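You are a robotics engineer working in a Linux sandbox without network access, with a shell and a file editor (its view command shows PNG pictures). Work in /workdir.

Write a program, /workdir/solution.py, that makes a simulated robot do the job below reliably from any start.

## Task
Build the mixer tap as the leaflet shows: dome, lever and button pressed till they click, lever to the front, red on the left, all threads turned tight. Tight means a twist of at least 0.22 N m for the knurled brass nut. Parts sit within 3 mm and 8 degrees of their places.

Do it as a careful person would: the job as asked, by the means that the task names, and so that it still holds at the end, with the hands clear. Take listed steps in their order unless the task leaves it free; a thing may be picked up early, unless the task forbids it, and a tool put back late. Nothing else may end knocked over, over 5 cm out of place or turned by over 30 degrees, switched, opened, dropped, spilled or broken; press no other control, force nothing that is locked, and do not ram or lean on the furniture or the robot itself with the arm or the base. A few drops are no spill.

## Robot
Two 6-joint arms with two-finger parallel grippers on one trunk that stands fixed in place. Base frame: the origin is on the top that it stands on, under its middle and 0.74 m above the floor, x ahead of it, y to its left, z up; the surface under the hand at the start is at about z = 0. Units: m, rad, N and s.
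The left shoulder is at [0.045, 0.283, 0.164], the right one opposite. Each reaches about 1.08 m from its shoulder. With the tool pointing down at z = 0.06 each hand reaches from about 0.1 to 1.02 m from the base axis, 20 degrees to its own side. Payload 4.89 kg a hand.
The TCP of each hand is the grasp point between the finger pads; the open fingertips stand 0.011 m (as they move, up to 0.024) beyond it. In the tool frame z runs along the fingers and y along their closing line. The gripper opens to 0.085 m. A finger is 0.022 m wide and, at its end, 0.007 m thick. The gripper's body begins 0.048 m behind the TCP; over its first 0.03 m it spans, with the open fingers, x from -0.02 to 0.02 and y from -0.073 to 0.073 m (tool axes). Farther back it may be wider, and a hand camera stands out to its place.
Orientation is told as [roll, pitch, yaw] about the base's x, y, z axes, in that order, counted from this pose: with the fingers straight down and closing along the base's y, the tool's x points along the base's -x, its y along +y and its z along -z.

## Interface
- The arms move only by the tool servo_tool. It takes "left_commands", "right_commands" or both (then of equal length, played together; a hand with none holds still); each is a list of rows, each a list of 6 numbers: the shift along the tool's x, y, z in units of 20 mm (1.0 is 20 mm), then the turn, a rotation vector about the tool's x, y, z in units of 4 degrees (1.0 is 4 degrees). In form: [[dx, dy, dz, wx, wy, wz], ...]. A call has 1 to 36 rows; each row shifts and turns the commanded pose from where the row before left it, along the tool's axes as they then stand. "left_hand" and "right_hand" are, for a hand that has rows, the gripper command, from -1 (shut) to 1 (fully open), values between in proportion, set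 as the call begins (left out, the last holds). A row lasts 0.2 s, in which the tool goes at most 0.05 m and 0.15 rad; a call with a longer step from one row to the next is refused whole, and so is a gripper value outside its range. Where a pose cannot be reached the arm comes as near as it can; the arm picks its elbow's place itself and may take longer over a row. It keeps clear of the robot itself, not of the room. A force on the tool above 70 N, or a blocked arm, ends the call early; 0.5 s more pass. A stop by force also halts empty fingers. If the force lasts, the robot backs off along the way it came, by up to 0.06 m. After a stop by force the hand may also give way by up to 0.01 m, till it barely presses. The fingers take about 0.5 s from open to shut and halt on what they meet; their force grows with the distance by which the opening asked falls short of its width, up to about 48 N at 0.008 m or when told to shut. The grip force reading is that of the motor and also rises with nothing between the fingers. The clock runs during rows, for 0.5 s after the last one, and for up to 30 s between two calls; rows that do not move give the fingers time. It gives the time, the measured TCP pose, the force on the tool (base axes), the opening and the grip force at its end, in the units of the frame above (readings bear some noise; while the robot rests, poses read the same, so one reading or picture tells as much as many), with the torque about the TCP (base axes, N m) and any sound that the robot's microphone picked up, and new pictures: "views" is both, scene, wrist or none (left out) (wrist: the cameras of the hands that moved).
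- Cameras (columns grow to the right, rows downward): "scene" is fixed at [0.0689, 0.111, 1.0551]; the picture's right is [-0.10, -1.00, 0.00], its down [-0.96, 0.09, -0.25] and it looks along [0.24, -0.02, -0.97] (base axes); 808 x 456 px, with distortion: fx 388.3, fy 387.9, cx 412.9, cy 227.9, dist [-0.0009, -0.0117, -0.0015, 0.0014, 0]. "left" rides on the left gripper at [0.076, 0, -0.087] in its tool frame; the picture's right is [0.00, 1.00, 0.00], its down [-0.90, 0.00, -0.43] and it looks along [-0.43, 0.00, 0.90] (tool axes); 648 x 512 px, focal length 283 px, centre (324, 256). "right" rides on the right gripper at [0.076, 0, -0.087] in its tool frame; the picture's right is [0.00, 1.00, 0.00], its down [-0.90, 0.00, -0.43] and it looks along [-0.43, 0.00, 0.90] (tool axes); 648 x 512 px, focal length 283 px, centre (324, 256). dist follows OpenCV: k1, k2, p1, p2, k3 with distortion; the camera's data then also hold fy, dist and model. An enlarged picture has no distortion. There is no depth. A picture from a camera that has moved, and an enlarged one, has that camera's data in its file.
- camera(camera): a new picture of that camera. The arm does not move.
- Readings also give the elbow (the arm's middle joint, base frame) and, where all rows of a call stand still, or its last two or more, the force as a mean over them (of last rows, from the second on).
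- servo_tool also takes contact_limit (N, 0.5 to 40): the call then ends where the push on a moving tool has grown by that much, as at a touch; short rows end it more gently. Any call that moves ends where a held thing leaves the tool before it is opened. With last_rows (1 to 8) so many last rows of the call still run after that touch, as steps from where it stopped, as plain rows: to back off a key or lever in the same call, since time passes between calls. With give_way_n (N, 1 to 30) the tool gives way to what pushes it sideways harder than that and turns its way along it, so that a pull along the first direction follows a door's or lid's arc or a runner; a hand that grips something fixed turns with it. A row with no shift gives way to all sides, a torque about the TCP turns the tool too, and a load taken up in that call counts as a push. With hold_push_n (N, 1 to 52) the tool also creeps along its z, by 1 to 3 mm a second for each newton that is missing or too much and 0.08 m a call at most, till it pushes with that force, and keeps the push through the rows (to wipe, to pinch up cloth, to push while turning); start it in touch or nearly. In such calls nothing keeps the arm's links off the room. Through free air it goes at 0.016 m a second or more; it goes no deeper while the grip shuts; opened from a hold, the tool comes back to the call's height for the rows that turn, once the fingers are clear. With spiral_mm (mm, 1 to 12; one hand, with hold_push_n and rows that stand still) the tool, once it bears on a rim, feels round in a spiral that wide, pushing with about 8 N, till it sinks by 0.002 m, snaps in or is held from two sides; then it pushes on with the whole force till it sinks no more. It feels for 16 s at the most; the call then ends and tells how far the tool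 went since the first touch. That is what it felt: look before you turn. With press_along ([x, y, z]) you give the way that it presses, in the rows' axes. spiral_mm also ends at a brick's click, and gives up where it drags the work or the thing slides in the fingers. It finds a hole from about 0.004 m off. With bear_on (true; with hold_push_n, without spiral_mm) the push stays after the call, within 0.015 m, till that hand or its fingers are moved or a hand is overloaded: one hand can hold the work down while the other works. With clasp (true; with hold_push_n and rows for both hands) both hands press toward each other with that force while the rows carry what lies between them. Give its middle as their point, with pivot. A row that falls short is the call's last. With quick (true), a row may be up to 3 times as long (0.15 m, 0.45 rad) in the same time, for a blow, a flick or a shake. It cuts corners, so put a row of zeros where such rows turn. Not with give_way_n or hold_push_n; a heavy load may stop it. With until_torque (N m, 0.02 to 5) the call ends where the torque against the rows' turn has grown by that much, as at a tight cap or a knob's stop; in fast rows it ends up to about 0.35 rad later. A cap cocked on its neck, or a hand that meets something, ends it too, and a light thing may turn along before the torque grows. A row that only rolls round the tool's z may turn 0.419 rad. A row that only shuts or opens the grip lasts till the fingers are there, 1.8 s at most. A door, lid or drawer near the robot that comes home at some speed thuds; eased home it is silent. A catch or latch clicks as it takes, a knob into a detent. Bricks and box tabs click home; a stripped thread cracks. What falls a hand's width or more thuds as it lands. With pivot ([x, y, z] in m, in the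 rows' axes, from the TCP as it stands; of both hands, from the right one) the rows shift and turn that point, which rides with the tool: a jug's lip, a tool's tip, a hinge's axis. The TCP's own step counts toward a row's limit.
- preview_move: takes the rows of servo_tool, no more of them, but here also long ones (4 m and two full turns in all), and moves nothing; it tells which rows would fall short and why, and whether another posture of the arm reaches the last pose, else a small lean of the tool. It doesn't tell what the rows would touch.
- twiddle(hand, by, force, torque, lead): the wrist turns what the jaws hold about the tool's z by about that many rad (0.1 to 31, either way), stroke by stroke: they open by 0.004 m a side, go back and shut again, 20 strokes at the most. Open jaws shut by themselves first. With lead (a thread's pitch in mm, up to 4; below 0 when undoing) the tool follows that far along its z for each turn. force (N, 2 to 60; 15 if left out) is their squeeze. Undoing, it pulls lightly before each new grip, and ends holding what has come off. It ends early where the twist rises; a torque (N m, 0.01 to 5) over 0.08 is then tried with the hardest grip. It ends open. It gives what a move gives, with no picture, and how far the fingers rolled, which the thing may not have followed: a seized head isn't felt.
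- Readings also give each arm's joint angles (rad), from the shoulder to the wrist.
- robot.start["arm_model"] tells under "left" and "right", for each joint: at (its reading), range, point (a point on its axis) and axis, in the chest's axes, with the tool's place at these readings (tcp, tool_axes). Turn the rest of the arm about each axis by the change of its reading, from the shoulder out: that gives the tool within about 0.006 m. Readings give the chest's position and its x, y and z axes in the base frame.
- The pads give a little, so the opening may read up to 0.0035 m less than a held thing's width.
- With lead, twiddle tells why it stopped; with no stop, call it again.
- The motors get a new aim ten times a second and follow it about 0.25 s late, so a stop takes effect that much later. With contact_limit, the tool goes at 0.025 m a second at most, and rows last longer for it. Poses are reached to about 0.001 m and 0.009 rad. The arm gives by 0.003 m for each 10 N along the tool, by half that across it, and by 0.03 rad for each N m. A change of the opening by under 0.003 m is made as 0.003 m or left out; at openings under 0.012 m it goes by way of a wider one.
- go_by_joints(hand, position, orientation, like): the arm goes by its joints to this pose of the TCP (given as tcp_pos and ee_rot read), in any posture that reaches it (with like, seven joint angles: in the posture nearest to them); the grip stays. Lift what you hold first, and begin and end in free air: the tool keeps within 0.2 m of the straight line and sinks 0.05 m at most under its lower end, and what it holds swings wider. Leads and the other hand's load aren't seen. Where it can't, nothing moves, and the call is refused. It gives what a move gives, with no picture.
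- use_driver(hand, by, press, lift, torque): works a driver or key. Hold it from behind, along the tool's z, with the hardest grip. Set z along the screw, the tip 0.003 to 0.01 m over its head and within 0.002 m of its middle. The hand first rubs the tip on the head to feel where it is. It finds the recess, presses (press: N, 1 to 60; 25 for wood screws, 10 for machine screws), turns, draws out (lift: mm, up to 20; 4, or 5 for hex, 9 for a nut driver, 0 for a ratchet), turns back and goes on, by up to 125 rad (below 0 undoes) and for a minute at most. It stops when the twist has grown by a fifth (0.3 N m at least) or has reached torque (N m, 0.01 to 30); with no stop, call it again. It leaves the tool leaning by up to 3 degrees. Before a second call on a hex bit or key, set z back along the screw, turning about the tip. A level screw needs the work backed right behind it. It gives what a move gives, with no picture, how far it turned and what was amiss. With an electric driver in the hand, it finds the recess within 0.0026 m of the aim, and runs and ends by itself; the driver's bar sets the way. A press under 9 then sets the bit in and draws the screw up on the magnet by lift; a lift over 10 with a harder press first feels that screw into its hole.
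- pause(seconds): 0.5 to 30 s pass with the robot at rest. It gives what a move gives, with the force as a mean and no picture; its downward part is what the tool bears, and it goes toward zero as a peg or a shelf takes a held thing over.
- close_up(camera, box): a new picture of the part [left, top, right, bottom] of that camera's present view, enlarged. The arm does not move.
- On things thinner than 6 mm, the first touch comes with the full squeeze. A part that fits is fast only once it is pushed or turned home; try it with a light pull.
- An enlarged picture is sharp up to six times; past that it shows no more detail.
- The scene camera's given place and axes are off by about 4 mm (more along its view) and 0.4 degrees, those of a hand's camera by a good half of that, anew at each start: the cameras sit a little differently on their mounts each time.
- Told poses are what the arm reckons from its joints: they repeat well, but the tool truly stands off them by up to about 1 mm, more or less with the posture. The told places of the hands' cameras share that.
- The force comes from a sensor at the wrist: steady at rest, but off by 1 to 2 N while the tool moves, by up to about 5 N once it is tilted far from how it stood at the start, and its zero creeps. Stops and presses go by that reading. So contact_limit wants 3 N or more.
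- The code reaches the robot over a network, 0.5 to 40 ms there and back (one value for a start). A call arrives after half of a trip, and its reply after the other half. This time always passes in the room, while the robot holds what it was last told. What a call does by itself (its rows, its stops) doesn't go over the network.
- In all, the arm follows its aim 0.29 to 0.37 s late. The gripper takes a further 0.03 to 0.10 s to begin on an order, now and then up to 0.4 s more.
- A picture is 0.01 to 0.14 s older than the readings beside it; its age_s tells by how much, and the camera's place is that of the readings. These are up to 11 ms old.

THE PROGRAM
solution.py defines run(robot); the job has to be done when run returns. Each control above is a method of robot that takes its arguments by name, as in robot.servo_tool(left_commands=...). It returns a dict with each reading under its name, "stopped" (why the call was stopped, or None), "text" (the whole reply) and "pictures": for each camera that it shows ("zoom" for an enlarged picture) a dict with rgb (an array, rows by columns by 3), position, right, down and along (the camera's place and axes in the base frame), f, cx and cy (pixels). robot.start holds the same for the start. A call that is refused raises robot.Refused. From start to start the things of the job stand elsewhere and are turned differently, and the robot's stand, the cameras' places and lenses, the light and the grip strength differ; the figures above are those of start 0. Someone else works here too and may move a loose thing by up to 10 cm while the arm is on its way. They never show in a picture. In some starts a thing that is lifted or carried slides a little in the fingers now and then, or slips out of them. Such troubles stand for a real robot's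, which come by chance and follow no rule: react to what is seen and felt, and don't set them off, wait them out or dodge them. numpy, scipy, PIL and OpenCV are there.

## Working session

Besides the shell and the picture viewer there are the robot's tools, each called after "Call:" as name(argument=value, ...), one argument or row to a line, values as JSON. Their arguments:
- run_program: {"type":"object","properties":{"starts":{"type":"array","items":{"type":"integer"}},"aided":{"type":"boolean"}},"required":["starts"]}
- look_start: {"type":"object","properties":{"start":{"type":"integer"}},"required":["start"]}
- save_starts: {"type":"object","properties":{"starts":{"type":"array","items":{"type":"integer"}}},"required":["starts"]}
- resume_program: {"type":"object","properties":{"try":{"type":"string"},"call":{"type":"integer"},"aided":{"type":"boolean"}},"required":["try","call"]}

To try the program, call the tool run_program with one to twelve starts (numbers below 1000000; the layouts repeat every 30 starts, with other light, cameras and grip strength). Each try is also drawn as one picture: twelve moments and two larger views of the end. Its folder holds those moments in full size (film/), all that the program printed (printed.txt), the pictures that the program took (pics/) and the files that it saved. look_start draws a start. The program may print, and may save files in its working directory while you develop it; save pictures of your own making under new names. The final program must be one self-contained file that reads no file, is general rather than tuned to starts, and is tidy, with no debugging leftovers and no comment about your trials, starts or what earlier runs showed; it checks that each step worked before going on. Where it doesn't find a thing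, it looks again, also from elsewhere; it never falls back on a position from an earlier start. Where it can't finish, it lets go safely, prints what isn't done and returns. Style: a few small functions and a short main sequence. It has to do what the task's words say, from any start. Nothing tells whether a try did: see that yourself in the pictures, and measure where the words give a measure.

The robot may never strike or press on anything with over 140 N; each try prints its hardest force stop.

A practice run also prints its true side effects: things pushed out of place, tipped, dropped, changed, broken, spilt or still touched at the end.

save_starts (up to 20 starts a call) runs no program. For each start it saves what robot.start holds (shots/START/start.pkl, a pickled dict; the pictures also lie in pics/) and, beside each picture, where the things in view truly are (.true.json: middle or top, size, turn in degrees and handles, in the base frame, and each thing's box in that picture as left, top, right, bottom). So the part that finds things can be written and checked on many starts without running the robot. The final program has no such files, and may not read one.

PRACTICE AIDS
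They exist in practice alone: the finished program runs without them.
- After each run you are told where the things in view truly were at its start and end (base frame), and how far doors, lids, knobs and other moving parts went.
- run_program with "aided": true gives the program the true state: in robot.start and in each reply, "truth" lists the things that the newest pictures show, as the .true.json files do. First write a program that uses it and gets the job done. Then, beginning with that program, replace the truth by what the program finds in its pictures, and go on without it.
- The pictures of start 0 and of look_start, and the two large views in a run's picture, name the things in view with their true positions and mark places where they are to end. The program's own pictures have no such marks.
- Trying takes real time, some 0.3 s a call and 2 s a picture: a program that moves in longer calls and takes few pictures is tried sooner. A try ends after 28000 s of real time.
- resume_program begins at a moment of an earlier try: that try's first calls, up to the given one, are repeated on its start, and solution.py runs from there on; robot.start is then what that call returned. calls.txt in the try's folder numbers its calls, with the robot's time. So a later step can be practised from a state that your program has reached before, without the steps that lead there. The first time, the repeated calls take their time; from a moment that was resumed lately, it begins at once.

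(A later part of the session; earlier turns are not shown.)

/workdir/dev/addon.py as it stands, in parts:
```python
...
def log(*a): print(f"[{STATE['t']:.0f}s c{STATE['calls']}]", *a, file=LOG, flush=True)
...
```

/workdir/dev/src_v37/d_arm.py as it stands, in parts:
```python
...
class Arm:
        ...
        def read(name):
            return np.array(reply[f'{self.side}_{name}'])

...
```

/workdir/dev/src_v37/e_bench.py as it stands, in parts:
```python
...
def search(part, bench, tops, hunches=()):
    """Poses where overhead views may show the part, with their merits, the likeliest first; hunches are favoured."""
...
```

```bash
cd /workdir && cat src/d*.py; sed -n 140,205p src/g_job.py
```

```text
# ---------------------------------------------------------------- hands and arms

def tip(width):
    """How far the fingertips stand beyond the TCP at an opening (both mm)."""
    return np.interp(width, (18, 35, 54, 58, 85), (24.5, 23.5, 20.5, 19.7, 11))


def hand_boxes(width):
    """Boxes (x, y and z ranges in the tool frame, mm) round a hand: fingers, body, camera."""
    half, end = width / 2, tip(width)
    finger = [((-11, 11), (half, half + 7.5), (end - 38, end)),
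              ((-11, 11), (half, half + 12), (end - 38, end - 18)),
              ((-18, 18), (half - 3, half + 24), (-44, end - 38)),
              ((-20, 20), (half + 24, min(half + 45, 74)), (-45, end - 55))]
    return np.array([*finger, *((x, (-y[1], -y[0]), z) for x, y, z in finger),
                     ((-20, 20), (-74, 74), (-90, -44)), ((-62, 40), (-45, 45), (-145, -78)),
                     ((40, 100), (-25, 25), (-120, -72))])


@functools.lru_cache(64)
def hand_corners(width):
    return np.concatenate([list(itertools.product(*box)) for box in hand_boxes(width)]) * MM


def hand_shape(width, boxes=slice(None)):
    return Shape(*(block(*box) for box in hand_boxes(width)[boxes]), step=5)


def hand_hits(points, tool, width, margin):
    """Whether any of the points comes within margin (mm) of the hand; the very tips may come closer."""
    boxes = hand_boxes(width) + (-margin, margin)
    boxes[[0, 4], 2, 1] -= 0.7 * margin
    local = apply(inv(tool), points) / MM
    for axis in (2, 1, 0):
        local = local[(boxes[:, axis].min() < local[:, axis]) & (local[:, axis] < boxes[:, axis].max())]
    return ((local[:, None] > boxes[:, :, 0]) & (local[:, None] < boxes[:, :, 1])).all(2).any()


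def swing_and_yaw(tool):
    """A tool's attitude as a yaw about the vertical, then a swing away from straight down."""
    swing = unit(np.cross(tool[:3, 2], Z)) * angle(tool[:3, 2], -Z) * DEG
    return np.r_[swing, turn_of(pose(axes=turn(-swing)) @ tool @ DOWN)[2]]


def line(start, goal, step=45, eased=True, long_way=False):
    """Poses at most step (mm) apart from start to goal; the hand rolls the short or the long way round."""
    a, change = swing_and_yaw(start), swing_and_yaw(goal) - swing_and_yaw(start)
    change[3] = (change[3] + np.pi) % (2 * np.pi) - np.pi
    change[3] -= long_way * np.sign(change[3]) * 2 * np.pi
    rows = max(apart(start, goal) / (step * MM), (np.linalg.norm(change[:3]) + abs(change[3])) / 0.14)
    shares = np.linspace(0, 1, 2 + int(rows * (1.5 if eased else 1)))[1:]
    shares = shares * shares * (3 - 2 * shares) if eased else shares
    return [pose(start[:3, 3] + s * (goal - start)[:3, 3], turn((a + s * change)[:3]) @ turn((a + s * change)[3] * Z))
            @ DOWN for s in shares]


def rows_along(poses):
    steps = (inv(a) @ b for a, b in zip(poses, poses[1:]))
    return [np.r_[T[:3, 3] / 0.02, turn_of(T) / (4 * DEG)].tolist() for T in steps]


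def camera_of(picture):
    axes = np.array([picture[k] for k in ('right', 'down', 'along')]).T
    return pose(picture['position'], Rotation.from_matrix(axes).as_matrix())


class Arm:
    """One arm: its readings, its moves and its camera."""

    def __init__(self, robot, side):
        self.robot, self.side, self.sign = robot, side, 1 if side == 'left' else -1
        self.part = self.held = self.width = None       # what it holds, that part's pose in the hand, its width
        self.tries = 0                                  # how often it has tried to get on with that part
        self.aim, self.clicks = np.eye(4), 0
        self.note(robot.start)
        self.lens = robot.start['pictures'][side]
        self.mount = inv(self.tool) @ camera_of(self.lens)
        self.model = {k: np.array(v) for k, v in robot.start['arm_model'][side].items()}
        self.model['range'][5] = 0.2, np.pi - 0.2       # beyond this the wrist flips over
        self.chest = pose(robot.start['chest position'], np.array(robot.start['chest axes']).T)
        self.base = apply(self.chest, self.model['point'][0])

    def note(self, reply):
        """Takes in the readings; aim follows the commanded pose, which is steadier than one reading."""
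        def read(name):
            return np.array(reply[f'{self.side}_{name}'])

        self.tool = pose(read('tcp_pos'), Rotation.from_euler('xyz', read('ee_rot')).as_matrix()) @ DOWN
        self.opening, self.joints, self.force = read('opening') / MM, read('joint angles'), read('wrist_force')
        self.clicks += 'snap' in reply['text']
        off = inv(self.aim) @ self.tool
        share = 0.3 if apart(self.aim, self.tool) < MM and np.linalg.norm(turn_of(off)) < 0.01 else 1
        self.aim = self.aim @ pose(share * off[:3, 3], turn(share * turn_of(off)))
        return reply

    def follow(self, poses, width=None, **options):
        """Plays the poses; gives why the move was stopped, if it was."""
        if width is not None:
            options[self.side + '_hand'] = float(np.clip(width / 42.5 - 1, -1, 1))
        for i in range(0, len(poses), 36):
            options[self.side + '_commands'] = rows_along([self.aim, *poses[i:i + 36]])
            self.aim = poses[i:i + 36][-1]
            stopped = self.note(self.robot.servo_tool(**options))['stopped']
            if self.part and self.opening < self.width - 5:
                self.let_go()
                raise Trouble('it slipped out of the fingers')
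            if stopped:
                return stopped

    def go(self, poses, width=None):
        """A move through free air; backs off from whatever it meets."""
        way = [self.aim, *poses]
        stopped = self.follow(poses, width)
        if not stopped and 3 * MM < apart(self.tool, way[-1]) < 20 * MM:
            stopped = self.follow(line(self.aim, way[-1]))
        if stopped:
            self.follow(line(self.aim, way[max(0, np.argmin([apart(self.tool, T) for T in way]) - 2)]))
        if stopped or apart(self.tool, way[-1]) > 6 * MM:
            raise Trouble(f'the {self.side} arm did not get there ({stopped})')

    def withdraw(self, height):
        """Goes straight up by height (mm), out of any touch."""
        goal = shift(z=height) @ self.aim
        if self.follow(line(self.aim, goal, step=15)) or apart(self.tool, goal) > 3 * MM:
            self.go(line(self.aim, goal))

    def unwind(self, position):
        """The last resort of a hand that has no straight way out: by the joints, to point down at position."""
        if self.part or self.tool[2, 3] < 0.22:
            raise Trouble(f'the {self.side} arm is hemmed in')
        self.note(self.robot.go_by_joints(hand=self.side, position=position.tolist(), orientation=[0, 0, 0],
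                                          like=self.model['at'].tolist()))

    def feel(self, goal, limit, step=4):
        """A slow straight move that ends at a touch of limit newtons; gives whether it did."""
        return bool(self.follow(line(self.aim, goal, step, eased=False), contact_limit=limit))

    def push(self, newtons, rows=6, **options):
        """Pushes straight down."""
        self.follow([self.aim] * rows, hold_push_n=newtons, press_along=(-Z @ self.tool[:3, :3]).tolist(), **options)

    def grip(self, width):
        self.follow([self.aim], width)

    def let_go(self):
        self.part = None
        self.grip(self.width + 8)

    def ease_off(self, unloaded):
        """Backs off by as much as the arm gives, so that it won't lurch when the fingers open."""
        self.follow([shift(z=0.3 * max(0, self.force[2] - unloaded[2] - 2)) @ self.aim])

    def picture(self, points, border=8):
        """An enlarged picture of the points and border (mm) round them."""
        local = apply(inv(self.tool @ self.mount), points)
        f, depth = self.lens['f'], np.maximum(local[:, 2:], 0.02)
        pixels = (self.lens['cx'], self.lens['cy']) + f * local[:, :2] / depth
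        border = f * border * MM / depth.mean()
        size = np.array(self.lens['rgb'].shape[1::-1])
        low = np.clip(pixels.min(0) - border, 0, size - 30)
        return self.zoom(*low, *np.clip(pixels.max(0) + border, low + 30, size))

    def zoom(self, *box):
        return self.robot.close_up(camera=self.side, box=[int(v) for v in box])['pictures']['zoom']

    def view(self, picture, tool=None):
        """A picture just taken, as a view in the frame where the hand stands at tool (else the base frame)."""
        tool = self.tool if tool is None else tool
        return View(picture, tool @ self.mount, [(hand_shape(self.opening, slice(9)), tool)])

    def chain(self, joints):
        """The joints' places and axes, and the tool's pose, at these angles."""
        T, places, axes = self.chest, [], []
        for point, axis, R in zip(self.model['point'], self.model['axis'],
                                  turn(self.model['axis'] * (joints - self.model['at'])[:, None])):
            places.append(apply(T, point))
            axes.append(T[:3, :3] @ axis)
            T = T @ pose(point - R @ point, R)
        return np.array(places), np.array(axes), T @ pose(self.model['tcp'], self.model['tool_axes'].T)

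    def track(self, poses, joints):
        """Follows the poses on the arm's model: the last angles and points along the links, or None."""
        low, high = self.model['range'].T
        links, free = [], high <= low
        low, high = np.minimum(low + 0.06, joints - 0.02), np.maximum(high - 0.06, joints + 0.02)
        for goal in poses:
            for _ in range(8):
                places, axes, T = self.chain(joints)
                error = np.r_[goal[:3, 3] - T[:3, 3], turn_of(goal @ inv(T))]
                if np.abs(error).max() < 0.003:
                    break
                J = np.c_[np.cross(axes, T[:3, 3] - places), axes].T
                joints = joints + J.T @ np.linalg.solve(J @ J.T + 1e-3 * np.eye(6), error)
            if np.abs(error).max() > 0.003 or not (free | (low < joints) & (joints < high)).all():
                return None
            links.append(np.linspace(places[3:-1], places[4:], 6).reshape(-1, 3))
        return joints, np.concatenate(links)

    def can_follow(self, poses):
        """Asks the robot, which also knows its own body, whether the poses are in reach."""
        poses = [self.aim, *poses[::-1][::1 + len(poses) // 36][::-1]]
        try:
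            return 'every row is in reach' in self.robot.preview_move(**{self.side + '_commands': rows_along(poses)})['text']
        except self.robot.Refused:
            return False
            if views:
                break
        return views

    def find(self, part):
        """Looks all over the bench for a lost part, then closely at the likeliest places."""
        def promise(lead):
            return lead[1] - 0.15 * sum(apart(lead[0], T) < 0.02 for T in self.checked)

        bench, tops = self.bench, self.survey(but=part)
        hunches = [bench.former[part], bench.home(part),
                   *(bench.board @ shift(z=z) for z in np.arange(part.seat + 4, part.entry + 4, 24))]
        for lead, _ in sorted(search(part, bench, tops, hunches), key=promise, reverse=True)[:5]:
            self.checked.append(lead)
            views = self.close_views(part, lead)
            T, quality = identify(part, lead, bench, views) if views else (lead, 0)
            if quality > SEEN:
                bench.places[part], self.misses = T, 0
                return
        self.misses += 1
        raise Trouble('it is not to be seen')

    def views_of(self, arm, shape, T, border=8, tool=None):
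        """Enlarged views of a thing at T: of its hub and, if it is long, of all of it."""
        hub = shape.cloud[shape.cloud[:, 0] > -0.03]
        return [arm.view(arm.picture(apply(T, points), border), tool)
                for points in ([hub] if len(hub) == len(shape.cloud) else [hub, shape.cloud])]

    def look(self, arm, part, T):
        """Measures a part that is about at T from where the hand is; looks once more if it is well off."""
        for _ in range(2):
            guess, views = T, self.views_of(arm, part.shape, T)
            T, quality = fit_widening(part, guess, views, ((2, 2, 1, 2), (6, 6, 4, 8)), self.space(arm, but=part).things)
            if apart(T, guess) < 4 * MM and not turned(T, guess):
                break
        if quality < SEEN:
            raise Trouble('it is not where it was')
        return T

    def look_in_hand(self, arm):
        """Measures how the part sits in the fingers, where it may have slid or tipped."""
        views = self.views_of(arm, arm.part.shape, arm.tool @ arm.held, border=14, tool=np.eye(4))
        held, quality = fit_widening(arm.part, arm.held, views, [(d, 0.7, d, 2.4 * d) for d in (1.2, 6, 13)])
        if quality > 0.7 * SEEN:
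            arm.held = held

    # ------------------------------------------------ picking up and putting back

    def pick_up(self, part):
        """Takes the part with the handiest grasp there is; after troubles, other grasps get their turn."""
        def leads_on(option):
            return option[2].for_building or second_grasps(part, inv(option[2].tool), option[2].width)

        T, space, options = self.bench.places[part], Space(self.bench, but=part), []
        for variants in grasps(part):
            grasp = angle((T @ variants[0].tool)[:3, 2], -Z) < 50 and space.grasp_of(part, T, variants)
            for arm in self.arms if grasp else ():
                cost = awkwardness(arm, T @ grasp.tool) + grasp.cost + 10 * apart(arm.tool, T)
                cost += 100 * (not grasp.for_building) + self.random.uniform(0, 5 * self.troubles)
                options.append((cost, arm, grasp, variants))
        options = [option for option in sorted(options, key=lambda option: option[0]) if option[0] < np.inf]
        for _, arm, grasp, variants in itertools.chain(filter(leads_on, options), options):
            if self.approach(arm, part, T, grasp):
                break
        else:
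            self.bench.forget(part)
```

```bash
cd /workdir && cat dev/addon.py dev/mk.sh dev/sum.sh dev/resume.py dev/snaps.py; ls runs | tail -40
```

```text
# ======================= DEV ADD-ON (logging only) =======================
import pickle, time, functools, sys
np.set_printoptions(suppress=True, linewidth=200, precision=2)
LOG = open('log.txt', 'w'); REC = []; STATE = dict(t=0, calls=0, truth={}, pics=0)
def log(*a): print(f"[{STATE['t']:.0f}s c{STATE['calls']}]", *a, file=LOG, flush=True)
def sp(T): return f'{T[:3,3]*1e3} r{turn_of(T)/DEG}'
class Proxy:
    def __init__(s, r): s.r, s.start, s.Refused = r, r.start, r.Refused
    def __getattr__(s, n):
        f = getattr(s.r, n)
        def g(**kw):
            r = f(**kw); STATE['calls'] += 1; STATE['t'] = r.get('time_s', STATE['t'])
            for t in r.get('truth', []): STATE['truth'][t['name'] + (str(t['centre'][0]) if t['name'] == 'glide ring' else '')] = t
            STATE['last'] = r.get('truth', STATE.get('last', []))
            if n == 'camera': STATE['wide'] = STATE.get('w1', []) + r.get('truth', []); STATE['w1'] = r.get('truth', [])
            for p in r.get('pictures', {}).values(): p['call'] = STATE['calls']
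            ex = [l for l in r['text'].split('\n') if l and not l.startswith(('left_', 'right_', 'chest', 'time_s', 'left joints', 'right joints', 'head pan', 'stops so far'))]
            if n in ('twiddle',) or (n == 'servo_tool' and (ex or 'contact_limit' in kw or 'hold_push_n' in kw)) or (n == 'preview_move' and 'every row' not in r['text']):
                side = kw.get('hand') or ('left' if 'left_commands' in kw else 'right')
                log('   ', n, {k: v for k, v in kw.items() if k in ('contact_limit', 'hold_push_n', 'spiral_mm')}, *([np.array(r[side + '_tcp_pos']) * 1e3, 'F', r[side + '_wrist_force'], 'w', round(r[side + '_opening'] * 1e3, 1)] if side + '_tcp_pos' in r else []), str(ex)[:170])
            return r
        return g
_View_init = View.__init__
def _vi(s, picture, camera, hand):
    _View_init(s, picture, camera, hand); s.call = picture.get('call')
View.__init__ = _vi
def _name(shape): return next((p.name for p in PARTS if p.shape is shape), None) or {id(BOARD): 'BOARD', id(COLUMN): 'COLUMN', id(LEAFLET): 'LEAFLET', id(HOLDERS): 'HOLDERS'}.get(id(shape), 'hand')
_fit, _fit_part, _search, DEPTH = fit, fit_part, search, [0]
TRUE = {'base ring': 'tap base ring', 'spout': 'tap spout', 'cartridge': 'tap cartridge', 'nut': 'knurled brass nut', 'dome': 'tap dome', 'lever': 'tap lever', 'button': 'hot and cold button'}
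def truth_of(name, near):
    c = [t for t in STATE.get('last', []) if t['name'] == TRUE.get(name, 'glide ring' if 'glide' in name else name)]
    if not c: return ''
    t = min(c, key=lambda t: np.linalg.norm(np.array(t['centre']) - near))
    return f"TRUE {np.array(t['centre'])*1e3} yaw {t['yaw']+90:.0f} tilt {t['tilt']}"
def _wrap(f, kind):
    def g(what, guess, views, spread, others=(), effort=1):
        DEPTH[0] += 1
        try: T, q = f(what, guess, views, spread, others, effort)
        finally: DEPTH[0] -= 1
        if DEPTH[0] == 0 and (tuple(spread) != (1, 1, 1, 0, 3) or q > 0.5):
            shape = getattr(what, 'shape', what); name = _name(shape); mid = apply(T, (shape.cloud.min(0) + shape.cloud.max(0)) / 2)
            inhand = np.allclose(views[0].hand[0][1], np.eye(4))
            D = inv(guess) @ T
            log(f'  fit {name} q={q:.2f}', 'INHAND' if inhand else '', f'd={(T-guess)[:3,3]*1e3} dr={turn_of(D)/DEG}', f'at {T[:3,3]*1e3}' if inhand or name.isupper() else f'mid {mid*1e3} yaw {np.degrees(np.arctan2(T[1,0],T[0,0])):.1f} tilt {angle(T[:3,2],Z):.1f} {truth_of(name, mid)}', 'pics', [v.call for v in views])
            REC.append(dict(name=name, kind=kind, guess=guess, spread=spread, effort=effort, T=T, q=q, others=[(_name(s), U) for s, U in others], views=[dict(call=v.call, camera=v.camera, f=v.f, centre=v.centre, tool=v.hand[0][1], opening=getattr(v.hand[0][0], 'opening', 85)) for v in views], truth=STATE.get('last')))
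        return T, q
    return g
fit, fit_part = _wrap(_fit, 'fit'), _wrap(_fit_part, 'fit_part')
def vrec(v): return dict(call=v.call, camera=v.camera, f=v.f, centre=v.centre, tool=v.hand[0][1], opening=getattr(v.hand[0][0], 'opening', 85))
def brec(bench): return dict(board=bench.board.copy(), leaflet=bench.leaflet, places={p.name: U.copy() for p, U in bench.places.items()})
def midof(part, T): return apply(T, (part.shape.cloud.min(0) + part.shape.cloud.max(0)) / 2)
def desc(part, T): return f'mid {np.round(midof(part, T)*1e3,1)} yaw {np.degrees(np.arctan2(T[1,0],T[0,0])):.0f} tilt {angle(T[:3,2],Z):.0f}'
def wide_truth(part): return [t for t in STATE.get('wide', []) if t['name'] == TRUE.get(part.name, 'glide ring')]
def search(part, bench, views, hunches=()):
    DEPTH[0] += 1; t = time.process_time()
    try: leads = _search(part, bench, views, hunches)
    finally: DEPTH[0] -= 1
    tr = wide_truth(part)
    miss = lambda T: min([np.linalg.norm(midof(part, T) - t['centre']) * 1e3 for t in tr] or [999])
    log(f'  search {part.name}', desc(part, leads[0][0]), ' '.join(f'{q:.2f}/{miss(T):.0f}' for T, q in leads[:7]), 'TRUE', *sorted({f"{np.array(t['centre'])*1e3} yaw {t['yaw']+90:.0f} tilt {t['tilt']}" for t in tr}), f'{time.process_time()-t:.0f}s')
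    REC.append(dict(name=part.name, kind='search', leads=leads, hunches=list(hunches), views=[v.call for v in views], truth=tr, **brec(bench)))
    return leads
_identify = identify
def identify(part, lead, bench, views):
    DEPTH[0] += 1; t = time.process_time()
    try: T, q = _identify(part, lead, bench, views)
    finally: DEPTH[0] -= 1
    log(f'  identify {part.name} q={q:.2f}', desc(part, T), truth_of(part.name, midof(part, T)), [v.call for v in views], f'{time.process_time()-t:.0f}s')
    REC.append(dict(name=part.name, kind='identify', lead=lead, T=T, q=q, views=[vrec(v) for v in views], truth=wide_truth(part), **brec(bench)))
    return T, q
_overhead = overhead
def overhead(views):
    v = _overhead(views); v.call = f"top{STATE['calls'] - 6}"
    cv2.imwrite(v.call + '.png', v.rgb[..., ::-1]); REC.append(dict(kind='top', call=v.call, camera=v.camera, f=v.f, centre=v.centre, tool=v.hand[0][1]))
    return v
_hand_shape = hand_shape
def hand_shape(width, boxes=slice(None)):
    s = _hand_shape(width, boxes); s.opening = width; return s
def _step(name):
    f = getattr(Job, name)
    def g(self, *a, **k):
        log(name, *[getattr(x, 'name', None) or getattr(x, 'side', None) or (f'grasp {sp(x.tool @ DOWN)} open {x.opening} b={x.for_building}' if isinstance(x, Grasp) else '') for x in a])
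        try: r = f(self, *a, **k)
        except Trouble as e: log('  TROUBLE in', name, e); raise
        if name == 'calibrate': log('  ->', r * 1e3, 'mount', a[0].mount[:3, 3] * 1e3)
        if name == 'take': log('  -> held', sp(a[0].held @ DOWN), 'w', round(a[0].opening, 1), 'lean', round(angle(a[0].tool[:3, 2], -Z)))
        if name == 'inspect': log('  -> proud', round(r, 2))
        return r
    setattr(Job, name, g)
for _n in ('find_bench', 'calibrate', 'survey', 'pick_up', 'take', 'hand_over', 'put_on', 'put_back', 'find', 'inspect', 'press', 'screw_tight', 'swing_to_front', 'check_spout', 'finish'): _step(_n)
_run = run
def run(robot):
    try: (globals().get('dev_run') or _run)(Proxy(robot))
    finally:
        log('cpu', round(time.process_time()), 'rss', __import__('resource').getrusage(0).ru_maxrss // 1024); pickle.dump(REC, open('rec.pkl', 'wb'))
_survey = Job.survey
LIMIT = [8]
def _limited(self, *a, **k):
    self.surveys = getattr(self, 'surveys', 0) + 1
    if self.surveys > LIMIT[0]: raise SystemError('DEV survey limit')
    return _survey(self, *a, **k)
Job.survey = _limited
SNAPS = {}
def snapshot(job):
    enc = lambda v: ('P', v.name) if isinstance(v, Part) else {enc(k): enc(x) for k, x in v.items()} if isinstance(v, dict) else type(v)(enc(x) for x in v) if isinstance(v, (list, set)) else v
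    plain = lambda o, skip: enc({k: v for k, v in vars(o).items() if k not in skip})
    st = {k: v for k, v in job.robot.start.items() if k not in ('pictures', 'truth')}
    st['pictures'] = {s: {k: (v.shape if k == 'rgb' else v) for k, v in job.robot.start['pictures'][s].items()} for s in ('left', 'right')}
    SNAPS[STATE['calls']] = pickle.dumps(dict(start=st, job=plain(job, ('robot', 'arms', 'bench', 'backdrops')), backdrops={a.side: __import__('zlib').compress(m.tobytes()) for a, m in job.backdrops.items()}, bench=plain(job.bench, ()), arms=[plain(a, ('robot', 'lens')) for a in job.arms]))
    pickle.dump(SNAPS, open('snaps.pkl', 'wb'))
def restore(robot, blob, call):
    S = pickle.loads(blob); names = {p.name: p for p in PARTS}
    dec = lambda v: names[v[1]] if isinstance(v, tuple) and len(v) == 2 and isinstance(v[0], str) and v[0] == 'P' else {dec(k): dec(x) for k, x in v.items()} if isinstance(v, dict) else type(v)(dec(x) for x in v) if isinstance(v, (list, set)) else v
    for p in S['start']['pictures'].values(): p['rgb'] = np.zeros(p['rgb'], np.uint8)
    robot.start = S['start']; STATE['calls'] = call
    job = Job(robot); vars(job).update(dec(S['job'])); vars(job.bench).update(dec(S['bench']))
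    for a, s in zip(job.arms, S['arms']): vars(a).update({k: v for k, v in dec(s).items() if k != 'model'})
    job.backdrops = {a: np.frombuffer(__import__('zlib').decompress(S['backdrops'][a.side]), np.uint8).reshape(1400, 1000).copy() for a in job.arms if a.side in S.get('backdrops', {})}
    return job
for _n in ('advance', 'finish'):
    def _mk(f):
        def g(self, *a):
            snapshot(self); return f(self, *a)
        return g
    setattr(Job, _n, _mk(getattr(Job, _n)))
#!/bin/bash
# mk.sh [extra files...] : dev solution; mk.sh final : the plain one
cd /workdir
if [ "$1" = final ]; then cat src/*.py > solution.py; else cat src/*.py dev/addon.py "$@" > solution.py; fi
python -m py_compile solution.py && wc -l solution.py
#!/bin/bash
# brief log: troubles, contacts
for d in "$@"; do echo "== $d"; grep -v "pics \['top\|fit COLUMN\|fit BOARD\|fit LEAFLET\|INHAND\|calibrate\|mount" /workdir/runs/$d/log.txt | sed -e "s/stopped in row \([0-9]*\) ([a-z]* hand): the force on the tool changed.*/TOUCH\1/; s/servo_tool //; s/'contact_limit'/lim/; s/'hold_push_n'/push/; s/'spiral_mm'/sp/; s/the [a-z]* tool went since the first touch//; s/stopped in row [0-9]* ([a-z]* hand)://; s/  */ /g" | cut -c1-170; done
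# resume.py RUN CALL [extra.py]: builds solution.py that goes on from the snapshot at (or before) CALL; extra may define dev_go(job)
import pickle,sys,base64,zlib,subprocess
S=pickle.load(open(f'/workdir/runs/{sys.argv[1]}/snaps.pkl','rb')); c=max(k for k in S if k<=int(sys.argv[2]))
open('/tmp/res.py','w').write(f'''
import base64, zlib
def dev_run(robot):
    job = restore(robot, zlib.decompress(base64.b64decode({base64.b64encode(zlib.compress(S[c]))!r})), {c})
    if 'dev_go' in globals(): return dev_go(job)
    Job.set_up = lambda self: None
    globals()['Job'] = lambda robot: job
    _build = type(job).build
    type(job).build = lambda self, part: None if part in self.built else _build(self, part)
    _run(robot)
''')
subprocess.run(['/workdir/dev/mk.sh',*sys.argv[3:],'/tmp/res.py']); print('resume at call',c)
import sys,re,glob
for d in sorted(sum((glob.glob('/workdir/runs/'+a) for a in sys.argv[2:]),[])):
    L=open(d+'/log.txt',errors='ignore').read().split('\n'); cur=None; out=[]
    for l in L:
        m=re.search(r'\] take \w+ (.*?) +grasp',l)
        if m: cur=m.group(1); out=[] if cur==sys.argv[1] else out
        if 'pick_up' in l and sys.argv[1] not in l: cur=None
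        if cur!=sys.argv[1]: continue
        m=re.search(r"servo_tool \{(.*?)\} \[(.*?)\] F \[(.*?)\] w",l)
        if m and "'contact_limit': 8" not in l: out.append(re.sub(r"[' :a-z_]",'',m.group(1)).replace(',','/')+f"@{float(m.group(2).split()[2]):.1f}F{float(m.group(3).split(',')[2]):.0f}"+('*SNAP*' if 'snap' in l else ''))
        if '-> proud' in l: out.append('p='+l.split()[-1])
    print(d.split('/')[-1],' '.join(out))
026_start41
026_start47
026_start50
026_start55
027_start50
028_start50
029_start41
030_start38
031_start14
031_start19
031_start21
031_start22
031_start23
031_start27
032_start17
032_start20
032_start25
032_start29
032_start30
032_start40
033_start31
033_start32
033_start34
033_start35
033_start36
033_start68
034_start37
034_start39
034_start42
034_start43
034_start45
034_start46
035_start45
036_start45
037_start48
037_start54
037_start56
037_start58
037_start63
037_start71
```

```bash
cd /workdir && python dev/snaps.py dome '03[1-47]*'; dev/sum.sh 037_start63 | awk '/pick_up dome/,/pick_up lever/'
```

```text
031_start14 7@152.1F-1 10/3@144.5F0 18@144.0F1 p=6.64 5@171.6F1 20@164.9F19*SNAP* p=0.51
031_start19 7@149.3F-0 18@139.9F16 p=1.81 5@166.4F2 20@165.8F20 35@164.8F37*SNAP* @165.0F1 p=0.51
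031_start21 7@149.1F0 18@139.7F15 p=1.88 5@166.4F2 20@165.2F18*SNAP* p=1.03
031_start22 7@149.0F1 18@139.4F18 p=1.94 5@166.3F2 20@164.6F20*SNAP* p=0.96
031_start23 7@148.1F-0 18@141.6F-0 p=4.2 5@168.5F0 20@167.3F5 35@165.1F35*SNAP* @179.8F-0 p=0.57
031_start27 7@148.9F-0 18@139.3F3 p=1.95 5@166.9F2 20@165.3F21*SNAP* @172.9F0 p=0.68
032_start17 7@148.6F-0 18@139.4F13 p=1.71 5@166.4F1 20@165.1F19*SNAP* p=0.47
032_start20 7@149.4F-0 18@138.2F13*SNAP* p=0.66 5@165.7F1 20@165.7F19 @185.7F-1 p=0.98
032_start25 7@148.7F-0 18@138.4F12*SNAP* p=0.78 5@165.5F1 20@165.1F19 p=0.85
032_start29 7@149.4F-0 18@139.5F15 p=1.84 5@166.2F1 20@165.1F20*SNAP* @185.7F-0 p=0.37
032_start30 7@148.6F0 18@139.2F15 p=1.6 5@166.7F1 20@164.9F20*SNAP* p=0.57
032_start40 7@148.7F-1 18@141.2F-1 p=3.44 5@168.0F-0 20@165.3F20*SNAP* p=1.24
033_start31 7@148.9F-0 18@139.4F14 p=1.63 5@166.6F0 20@164.9F19*SNAP* p=0.46
033_start32 7@150.5F3 18@139.9F16 p=1.54 5@166.6F2 20@164.9F20*SNAP* p=0.43
033_start34 7@148.2F0 18@138.3F14 p=1.41 5@166.4F1 20@164.8F20*SNAP* p=0.32
033_start35 7@151.9F1 18@144.7F0 p=7.88 5@172.9F1 20@172.3F19 35@165.3F33*SNAP* @181.8F1 p=0.87
033_start36 7@150.2F2 18@138.0F15*SNAP* p=0.48 5@165.2F1 20@164.9F19 p=0.53
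033_start68 7@153.6F0 10/3@139.3F2 18@139.1F14 p=1.46 5@166.5F2 20@165.1F19*SNAP* p=0.34
034_start37 7@148.5F-0 18@138.9F1 p=1.79 5@166.4F1 20@164.8F20*SNAP* p=0.69
034_start39 7@150.0F-0 18@140.4F16 p=2.08 5@166.6F1 20@165.1F19*SNAP* p=0.75
034_start42 7@148.7F-1 18@139.1F14 p=1.58 5@166.7F0 20@164.9F20*SNAP* p=0.68
034_start43 7@149.1F0 18@139.2F15 p=1.69 5@166.8F1 20@165.7F19*SNAP* p=0.69
034_start45 7@148.0F0 18@143.4F0 p=5.77 5@167.0F0 20@165.0F20*SNAP* @185.7F0 p=0.39
034_start46 7@149.4F-0 18@139.5F15 p=1.57 5@166.3F1 20@165.1F20*SNAP* @172.4F0 p=0.53
037_start48 7@148.6F-0 18@138.7F14 p=1.84 5@166.6F1 20@165.1F19*SNAP* p=0.53
037_start54 7@149.8F2 18@139.1F16 p=1.37 5@166.0F1 20@165.5F20 35@165.0F36*SNAP* @180.3F-1 p=0.25
037_start56 7@149.0F-0 18@139.1F15 p=1.76 5@166.5F1 20@164.8F20*SNAP* p=0.31
037_start58 7@149.1F-1 18@138.9F1 p=1.46 5@166.4F0 20@164.8F20*SNAP* p=0.26
037_start63 7@152.8F1 10/3@146.5F2 18@145.8F1 p=8.53 5@173.8F2 20@173.2F20 35@172.9F35 52@173.2F3 p=7.75 5@172.8F2 20@172.1F20 35@172.0F34 52@165.3F4*SNAP* p=0.38
037_start71 7@149.5F-1 18@139.8F1 p=1.86 5@166.5F0 20@165.0F20*SNAP* p=0.82
[447s c215] pick_up dome
[454s c218] fit dome q=0.85 d=[-2.3 -1.04 0.38] dr=[-0.31 -0.01 0. ] mid [ 444.8 -130.22 32.42] yaw 0.9 tilt 0.3 pics [218]
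[454s c218] fit dome q=0.85 d=[-2.3 -1.04 0.38] dr=[-0.31 -0.01 0. ] mid [ 444.8 -130.22 32.43] yaw 0.9 tilt 0.3 pics [218]
[454s c219] take right dome grasp [-0. -0. 21.4] r[ 0. -0. 45.] open 69 b=True
[458s c221] {lim: 8} [ 444.7 -129.8 41.2] F [1.0, -0.5, 0.4] w 70.8 []
[460s c222] -> held [ 0.17 -0.31 21.58] r[-0.09 -0.04 45.1 ] w 56.8 lean 0
[461s c223] put_on right
[464s c227] fit nut q=0.70 d=[-0.03 -0.43 -2.13] dr=[-0.41 0.2 1.78] mid [384.73 19.64 123.2 ] yaw 2.7 tilt 0.5 pics [227]
[470s c231] {lim: 7} [385.6 20.3 152.8] F [0.7, -0.1, 0.7] w 56.8 ["TOUCH7
[474s c232] {push: 10, sp: 3} [385.1 19.9 146.5] F [1.1, 0.2, 1.9] w 56.8 [': [-0.0008, -0.0006, -0.0059]', ' it sank and bears again, or is held from two sides; the comm
[476s c233] {lim: 18} [385. 19.9 145.8] F [1.2, 0.2, 0.6] w 56.8 ["TOUCH5
[479s c236] inspect right dome
[481s c239] fit dome q=0.31 d=[-0.12 -0.64 -0.12] dr=[ 1.43 -3.06 0. ] mid [383.94 19.05 129.39] yaw 0.9 tilt 3.4 pics [239]
[481s c239] fit dome q=0.39 d=[1. 1.08 1.86] dr=[-2.02 0.87 0. ] mid [385.92 21.55 133.39] yaw 0.9 tilt 2.2 pics [239]
[481s c239] fit dome q=0.41 d=[0.94 1.28 1.06] dr=[ 1.19 -0.26 0. ] mid [385.62 21.04 134.6 ] yaw 0.9 tilt 1.2 pics [239]
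[481s c239] fit dome q=0.80 d=[-0.73 -1.12 2.5 ] dr=[-5.05 4.71 -0. ] mid [385.03 20.04 137.94] yaw 0.7 tilt 6.9 pics [239]
[481s c239] fit dome q=0.80 d=[-0.75 -1.14 0.53] dr=[-5.07 4.73 -0. ] mid [385.01 20.01 137.98] yaw 0.7 tilt 6.9 pics [239]
[481s c239] -> proud 8.53
[481s c239] press right dome
[487s c243] {lim: 5} [384.1 18.9 173.8] F [1.5, 0.4, 1.8] w 27.7 ["TOUCH5
[489s c244] {push: 20} [384. 18.6 173.2] F [-2.1, -3.1, 20.1] w 28.3 []
[491s c245] {push: 35} [384. 18.6 172.9] F [-4.3, -5.8, 35.0] w 27.2 []
[492s c246] {push: 52} [384.3 18.7 173.2] F [0.8, 0.4, 3.2] w 25.2 [' the force on the tool passed its limit at 70 N (the readings are from after the stop); the commanded
[494s c247] inspect right dome
[496s c250] fit dome q=0.30 d=[ 0.12 -0.18 -1.02] dr=[ 0.48 -1.56 -0. ] mid [384.51 19.73 128.51] yaw 0.9 tilt 1.6 pics [250]
[496s c250] fit dome q=0.34 d=[0.64 0.93 1.84] dr=[ 1.85 -0.86 -0. ] mid [385.19 20.53 133.37] yaw 0.9 tilt 2.0 pics [250]
[496s c250] fit dome q=0.44 d=[ 1.41 2.09 -0.06] dr=[2.24 0.09 0. ] mid [386.17 21.61 133.47] yaw 0.9 tilt 2.2 pics [250]
[496s c250] fit dome q=0.80 d=[-0.5 -0.74 1.75] dr=[-4.3 4.2 -0. ] mid [385.15 20.25 137.22] yaw 0.8 tilt 6.0 pics [250]
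[496s c250] fit dome q=0.80 d=[-0.51 -0.75 -0.22] dr=[-4.3 4.2 -0. ] mid [385.14 20.23 137.24] yaw 0.8 tilt 6.0 pics [250]
[496s c250] -> proud 7.75
[496s c250] press right dome
[501s c254] {lim: 5} [384.5 19.4 172.8] F [0.9, -0.6, 1.8] w 28.3 ["TOUCH5
[503s c255] {push: 20} [384.7 19.3 172.1] F [-2.8, -3.2, 19.6] w 28.8 []
[506s c256] {push: 35} [384.8 19. 172. ] F [-4.9, -6.2, 34.2] w 26.3 []
[507s c257] {push: 52} [384.8 19.6 165.3] F [0.6, 0.0, 4.3] w 28.8 ['heard: snap', ' the force on the tool passed its limit at 112 N (the readings are from after the stop
[508s c258] inspect right dome
[510s c261] fit dome q=0.80 d=[-0.07 -0.56 0.38] dr=[-0.13 -0.39 -0. ] mid [384.58 19.49 129.92] yaw 0.9 tilt 0.4 pics [261]
[510s c261] fit dome q=0.80 d=[-0.07 -0.56 -1.61] dr=[-0.13 -0.38 -0. ] mid [384.57 19.49 129.93] yaw 0.9 tilt 0.4 pics [261]
[510s c261] -> proud 0.38
[510s c261] pick_up lever
```

```bash
cd /workdir && cat > /tmp/dome.py <<'EOF'
import sys,re,glob,numpy as np
np.set_printoptions(suppress=True,precision=2,linewidth=200)
V=lambda s:np.array([float(x) for x in s.replace(',',' ').split()])
for d in sorted(glob.glob('/workdir/runs/03[1-47]*')):
    t=open(d+'/log.txt',errors='ignore').read()
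    t=t[t.index('pick_up dome'):t.index('pick_up lever')]
    t=t[t.rindex('take '):]
    side=re.search(r'take (\w+)',t).group(1)
    held=V(re.search(r'held \[(.*?)\]',t).group(1))
    ih=re.findall(r'fit dome q=(\S+) INHAND d=\[(.*?)\] dr=\[(.*?)\] at \[(.*?)\]',t)[-1]
    nut=re.search(r'fit nut q=(\S+) +d=\[(.*?)\] dr=\[(.*?)\] mid \[(.*?)\]',t)
    tcp=V(re.findall(r"'contact_limit': 7\} \[(.*?)\]",t)[-1]); tcp2=V(re.findall(r"'contact_limit': 18\} \[(.*?)\]",t)[-1])
    fin=V(re.findall(r'fit dome q=(?:0.[6-9]\d|1.00) +d=.*? mid \[(.*?)\]',t)[-1])
    p=float(re.search(r'proud (\S+)',t).group(1))
    print(d[-7:],side[0],'held',held[:2],'inh',V(ih[1]),V(ih[2])[:2],'nut d',V(nut.group(2)),'tcp-fin',(tcp-fin)[:2],'nut-fin',(V(nut.group(4))-fin)[:2],'p',p)
EOF
python /tmp/dome.py
```

```text
start14 r held [0.13 0.67] inh [ 0.28 -0.51  0.44] [ 0.33 -0.17] nut d [ 0.08 -0.21 -1.97] tcp-fin [0.54 0.91] nut-fin [-0.07  0.34] p 6.64
start19 r held [ 0.29 -0.56] inh [-0.04  0.45  0.31] [ 0.2  -0.34] nut d [-0.34 -1.15 -1.15] tcp-fin [0.72 0.38] nut-fin [ 0.34 -0.19] p 1.81
start21 r held [ 0.38 -0.32] inh [0.36 0.53 0.18] [ 0.49 -0.18] nut d [-0.25 -0.42 -0.15] tcp-fin [0.42 0.7 ] nut-fin [0.16 0.55] p 1.88
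start22 r held [-0.24  0.19] inh [-0.03 -0.01 -0.1 ] [ 0.53 -0.38] nut d [ 0.05 -0.36 -1.61] tcp-fin [0.45 0.16] nut-fin [0.47 0.19] p 1.94
start23 r held [0.59 0.35] inh [-0.12 -0.46  0.26] [ 0.45 -0.04] nut d [-0.43 -0.35 -1.65] tcp-fin [0.13 0.67] nut-fin [-0.2   0.29] p 4.2
start27 r held [ 0.13 -0.21] inh [ 0.14  0.05 -0.12] [ 0.4  -0.31] nut d [-0.85 -0.36 -1.41] tcp-fin [0.62 0.2 ] nut-fin [-0.15  0.36] p 1.95
start17 r held [ 0.32 -0.24] inh [-0.26  0.36 -0.08] [ 0.51 -0.24] nut d [ 0.19 -0.22 -1.37] tcp-fin [0.32 0.32] nut-fin [0.22 0.07] p 1.71
start20 r held [ 0.51 -0.05] inh [-0.11  0.09  0.29] [ 0.23 -0.15] nut d [ 0.37 -0.31 -1.1 ] tcp-fin [0.99 0.61] nut-fin [0.53 0.33] p 0.66
start25 r held [-0.33  0.21] inh [ 0.23 -0.13  0.42] [ 0.16 -0.07] nut d [ 0.02  0.21 -1.58] tcp-fin [-0.47  0.36] nut-fin [-0.24  0.48] p 0.78
start29 r held [-0.4   0.69] inh [-0.04 -0.85  0.12] [ 0.54 -0.08] nut d [-0.07  0.31 -0.46] tcp-fin [-0.35 -0.17] nut-fin [0.17 0.49] p 1.84
start30 r held [-0.61 -0.53] inh [ 0.11  0.58 -0.18] [ 0.4  -0.49] nut d [-0.36 -0.39 -1.83] tcp-fin [ 0.07 -0.67] nut-fin [0.15 0.08] p 1.6
start40 r held [ 0.79 -0.14] inh [-0.23  0.53  0.23] [ 0.41 -0.25] nut d [ 0.08 -0.38 -1.21] tcp-fin [1.23 0.65] nut-fin [0.47 0.53] p 3.44
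start31 r held [0.65 0.44] inh [ 0.08 -0.35  0.09] [ 0.45 -0.28] nut d [ 0.35 -0.07 -0.41] tcp-fin [0.78 0.48] nut-fin [0.75 0.18] p 1.63
start32 r held [0.01 0.25] inh [-0.2  -0.04  0.  ] [ 0.52 -0.22] nut d [-0.25 -0.01 -1.52] tcp-fin [0.38 0.9 ] nut-fin [0.14 0.84] p 1.54
start34 r held [ 1.12 -0.09] inh [-0.42  0.09 -0.2 ] [ 0.43 -0.38] nut d [-0.54 -0.35 -2.16] tcp-fin [0.59 0.98] nut-fin [0.03 0.43] p 1.41
start35 r held [0.64 0.36] inh [ 0.06 -0.33 -0.22] [ 0.36 -0.25] nut d [-0.12 -0.19 -1.54] tcp-fin [0.98 0.99] nut-fin [0.08 0.4 ] p 7.88
start36 r held [-0.06 -0.23] inh [0.42 0.45 0.02] [ 0.39 -0.01] nut d [-0.91 -0.66 -1.71] tcp-fin [0.94 0.8 ] nut-fin [-0.03  0.38] p 0.48
start68 r held [0.34 0.38] inh [-0.12 -0.38 -0.07] [ 0.25 -0.2 ] nut d [-0.45 -0.18 -1.35] tcp-fin [0.46 1.92] nut-fin [-0.07  0.6 ] p 1.46
start37 r held [0.16 0.21] inh [ 0.03 -0.24  0.01] [ 0.46 -0.07] nut d [ 0.13 -0.32 -1.71] tcp-fin [-0.21  0.12] nut-fin [0.16 0.33] p 1.79
start39 r held [0.95 0.54] inh [-0.55 -0.35  0.35] [ 0.26 -0.25] nut d [-0.73 -0.56 -1.05] tcp-fin [0.23 0.79] nut-fin [0.03 0.52] p 2.08
start42 r held [0.55 0.01] inh [-0.03  0.16 -0.01] [-0.7   0.96] nut d [-0.2   0.1  -1.41] tcp-fin [0.22 0.02] nut-fin [ 0.39 -0.11] p 1.58
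start43 r held [ 0.59 -0.24] inh [-0.03  0.44  0.07] [ 0.42 -0.01] nut d [-0.79  0.33 -1.36] tcp-fin [0.65 0.8 ] nut-fin [-0.15  0.5 ] p 1.69
start45 r held [-0.21  0.26] inh [ 0.24 -0.42 -0.27] [ 0.19 -0.42] nut d [-0.48 -0.28 -1.63] tcp-fin [ 0.07 -0.03] nut-fin [0.01 0.19] p 5.77
start46 r held [ 0.37 -0.26] inh [-0.11  0.42  0.36] [ 0.36 -0.13] nut d [-0.12 -0.49 -1.75] tcp-fin [0.53 0.73] nut-fin [0.24 0.57] p 1.57
start48 r held [-0.42 -0.21] inh [0.15 0.17 0.06] [ 0.32 -0.22] nut d [-0.06 -0.64 -1.22] tcp-fin [ 0.2  -0.24] nut-fin [ 0.34 -0.07] p 1.84
start54 r held [-0.06  0.12] inh [ 0.08 -0.05  0.1 ] [ 0.42 -0.14] nut d [-0.06  0.2  -1.81] tcp-fin [ 0.27 -0.26] nut-fin [-0.01  0.11] p 1.37
start56 r held [-0.3  -0.17] inh [0.06 0.13 0.13] [ 0.48 -0.34] nut d [-0.42 -0.3  -1.68] tcp-fin [-0.41 -0.11] nut-fin [0.18 0.21] p 1.76
start58 r held [ 0.39 -0.03] inh [0.01 0.17 0.13] [ 0.25 -0.29] nut d [-0.4   0.16 -2.01] tcp-fin [0.57 0.42] nut-fin [-0.19  0.34] p 1.46
start63 r held [ 0.17 -0.31] inh [ 0.23  0.65 -0.04] [ 0.41 -0.25] nut d [-0.03 -0.43 -2.13] tcp-fin [1.03 0.81] nut-fin [0.16 0.15] p 8.53
start71 r held [-0.06 -0.48] inh [ 0.39  0.53 -0.21] [ 0.23 -0.18] nut d [-0.52  0.01 -1.89] tcp-fin [0.08 0.18] nut-fin [-0.01  0.41] p 1.86
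```

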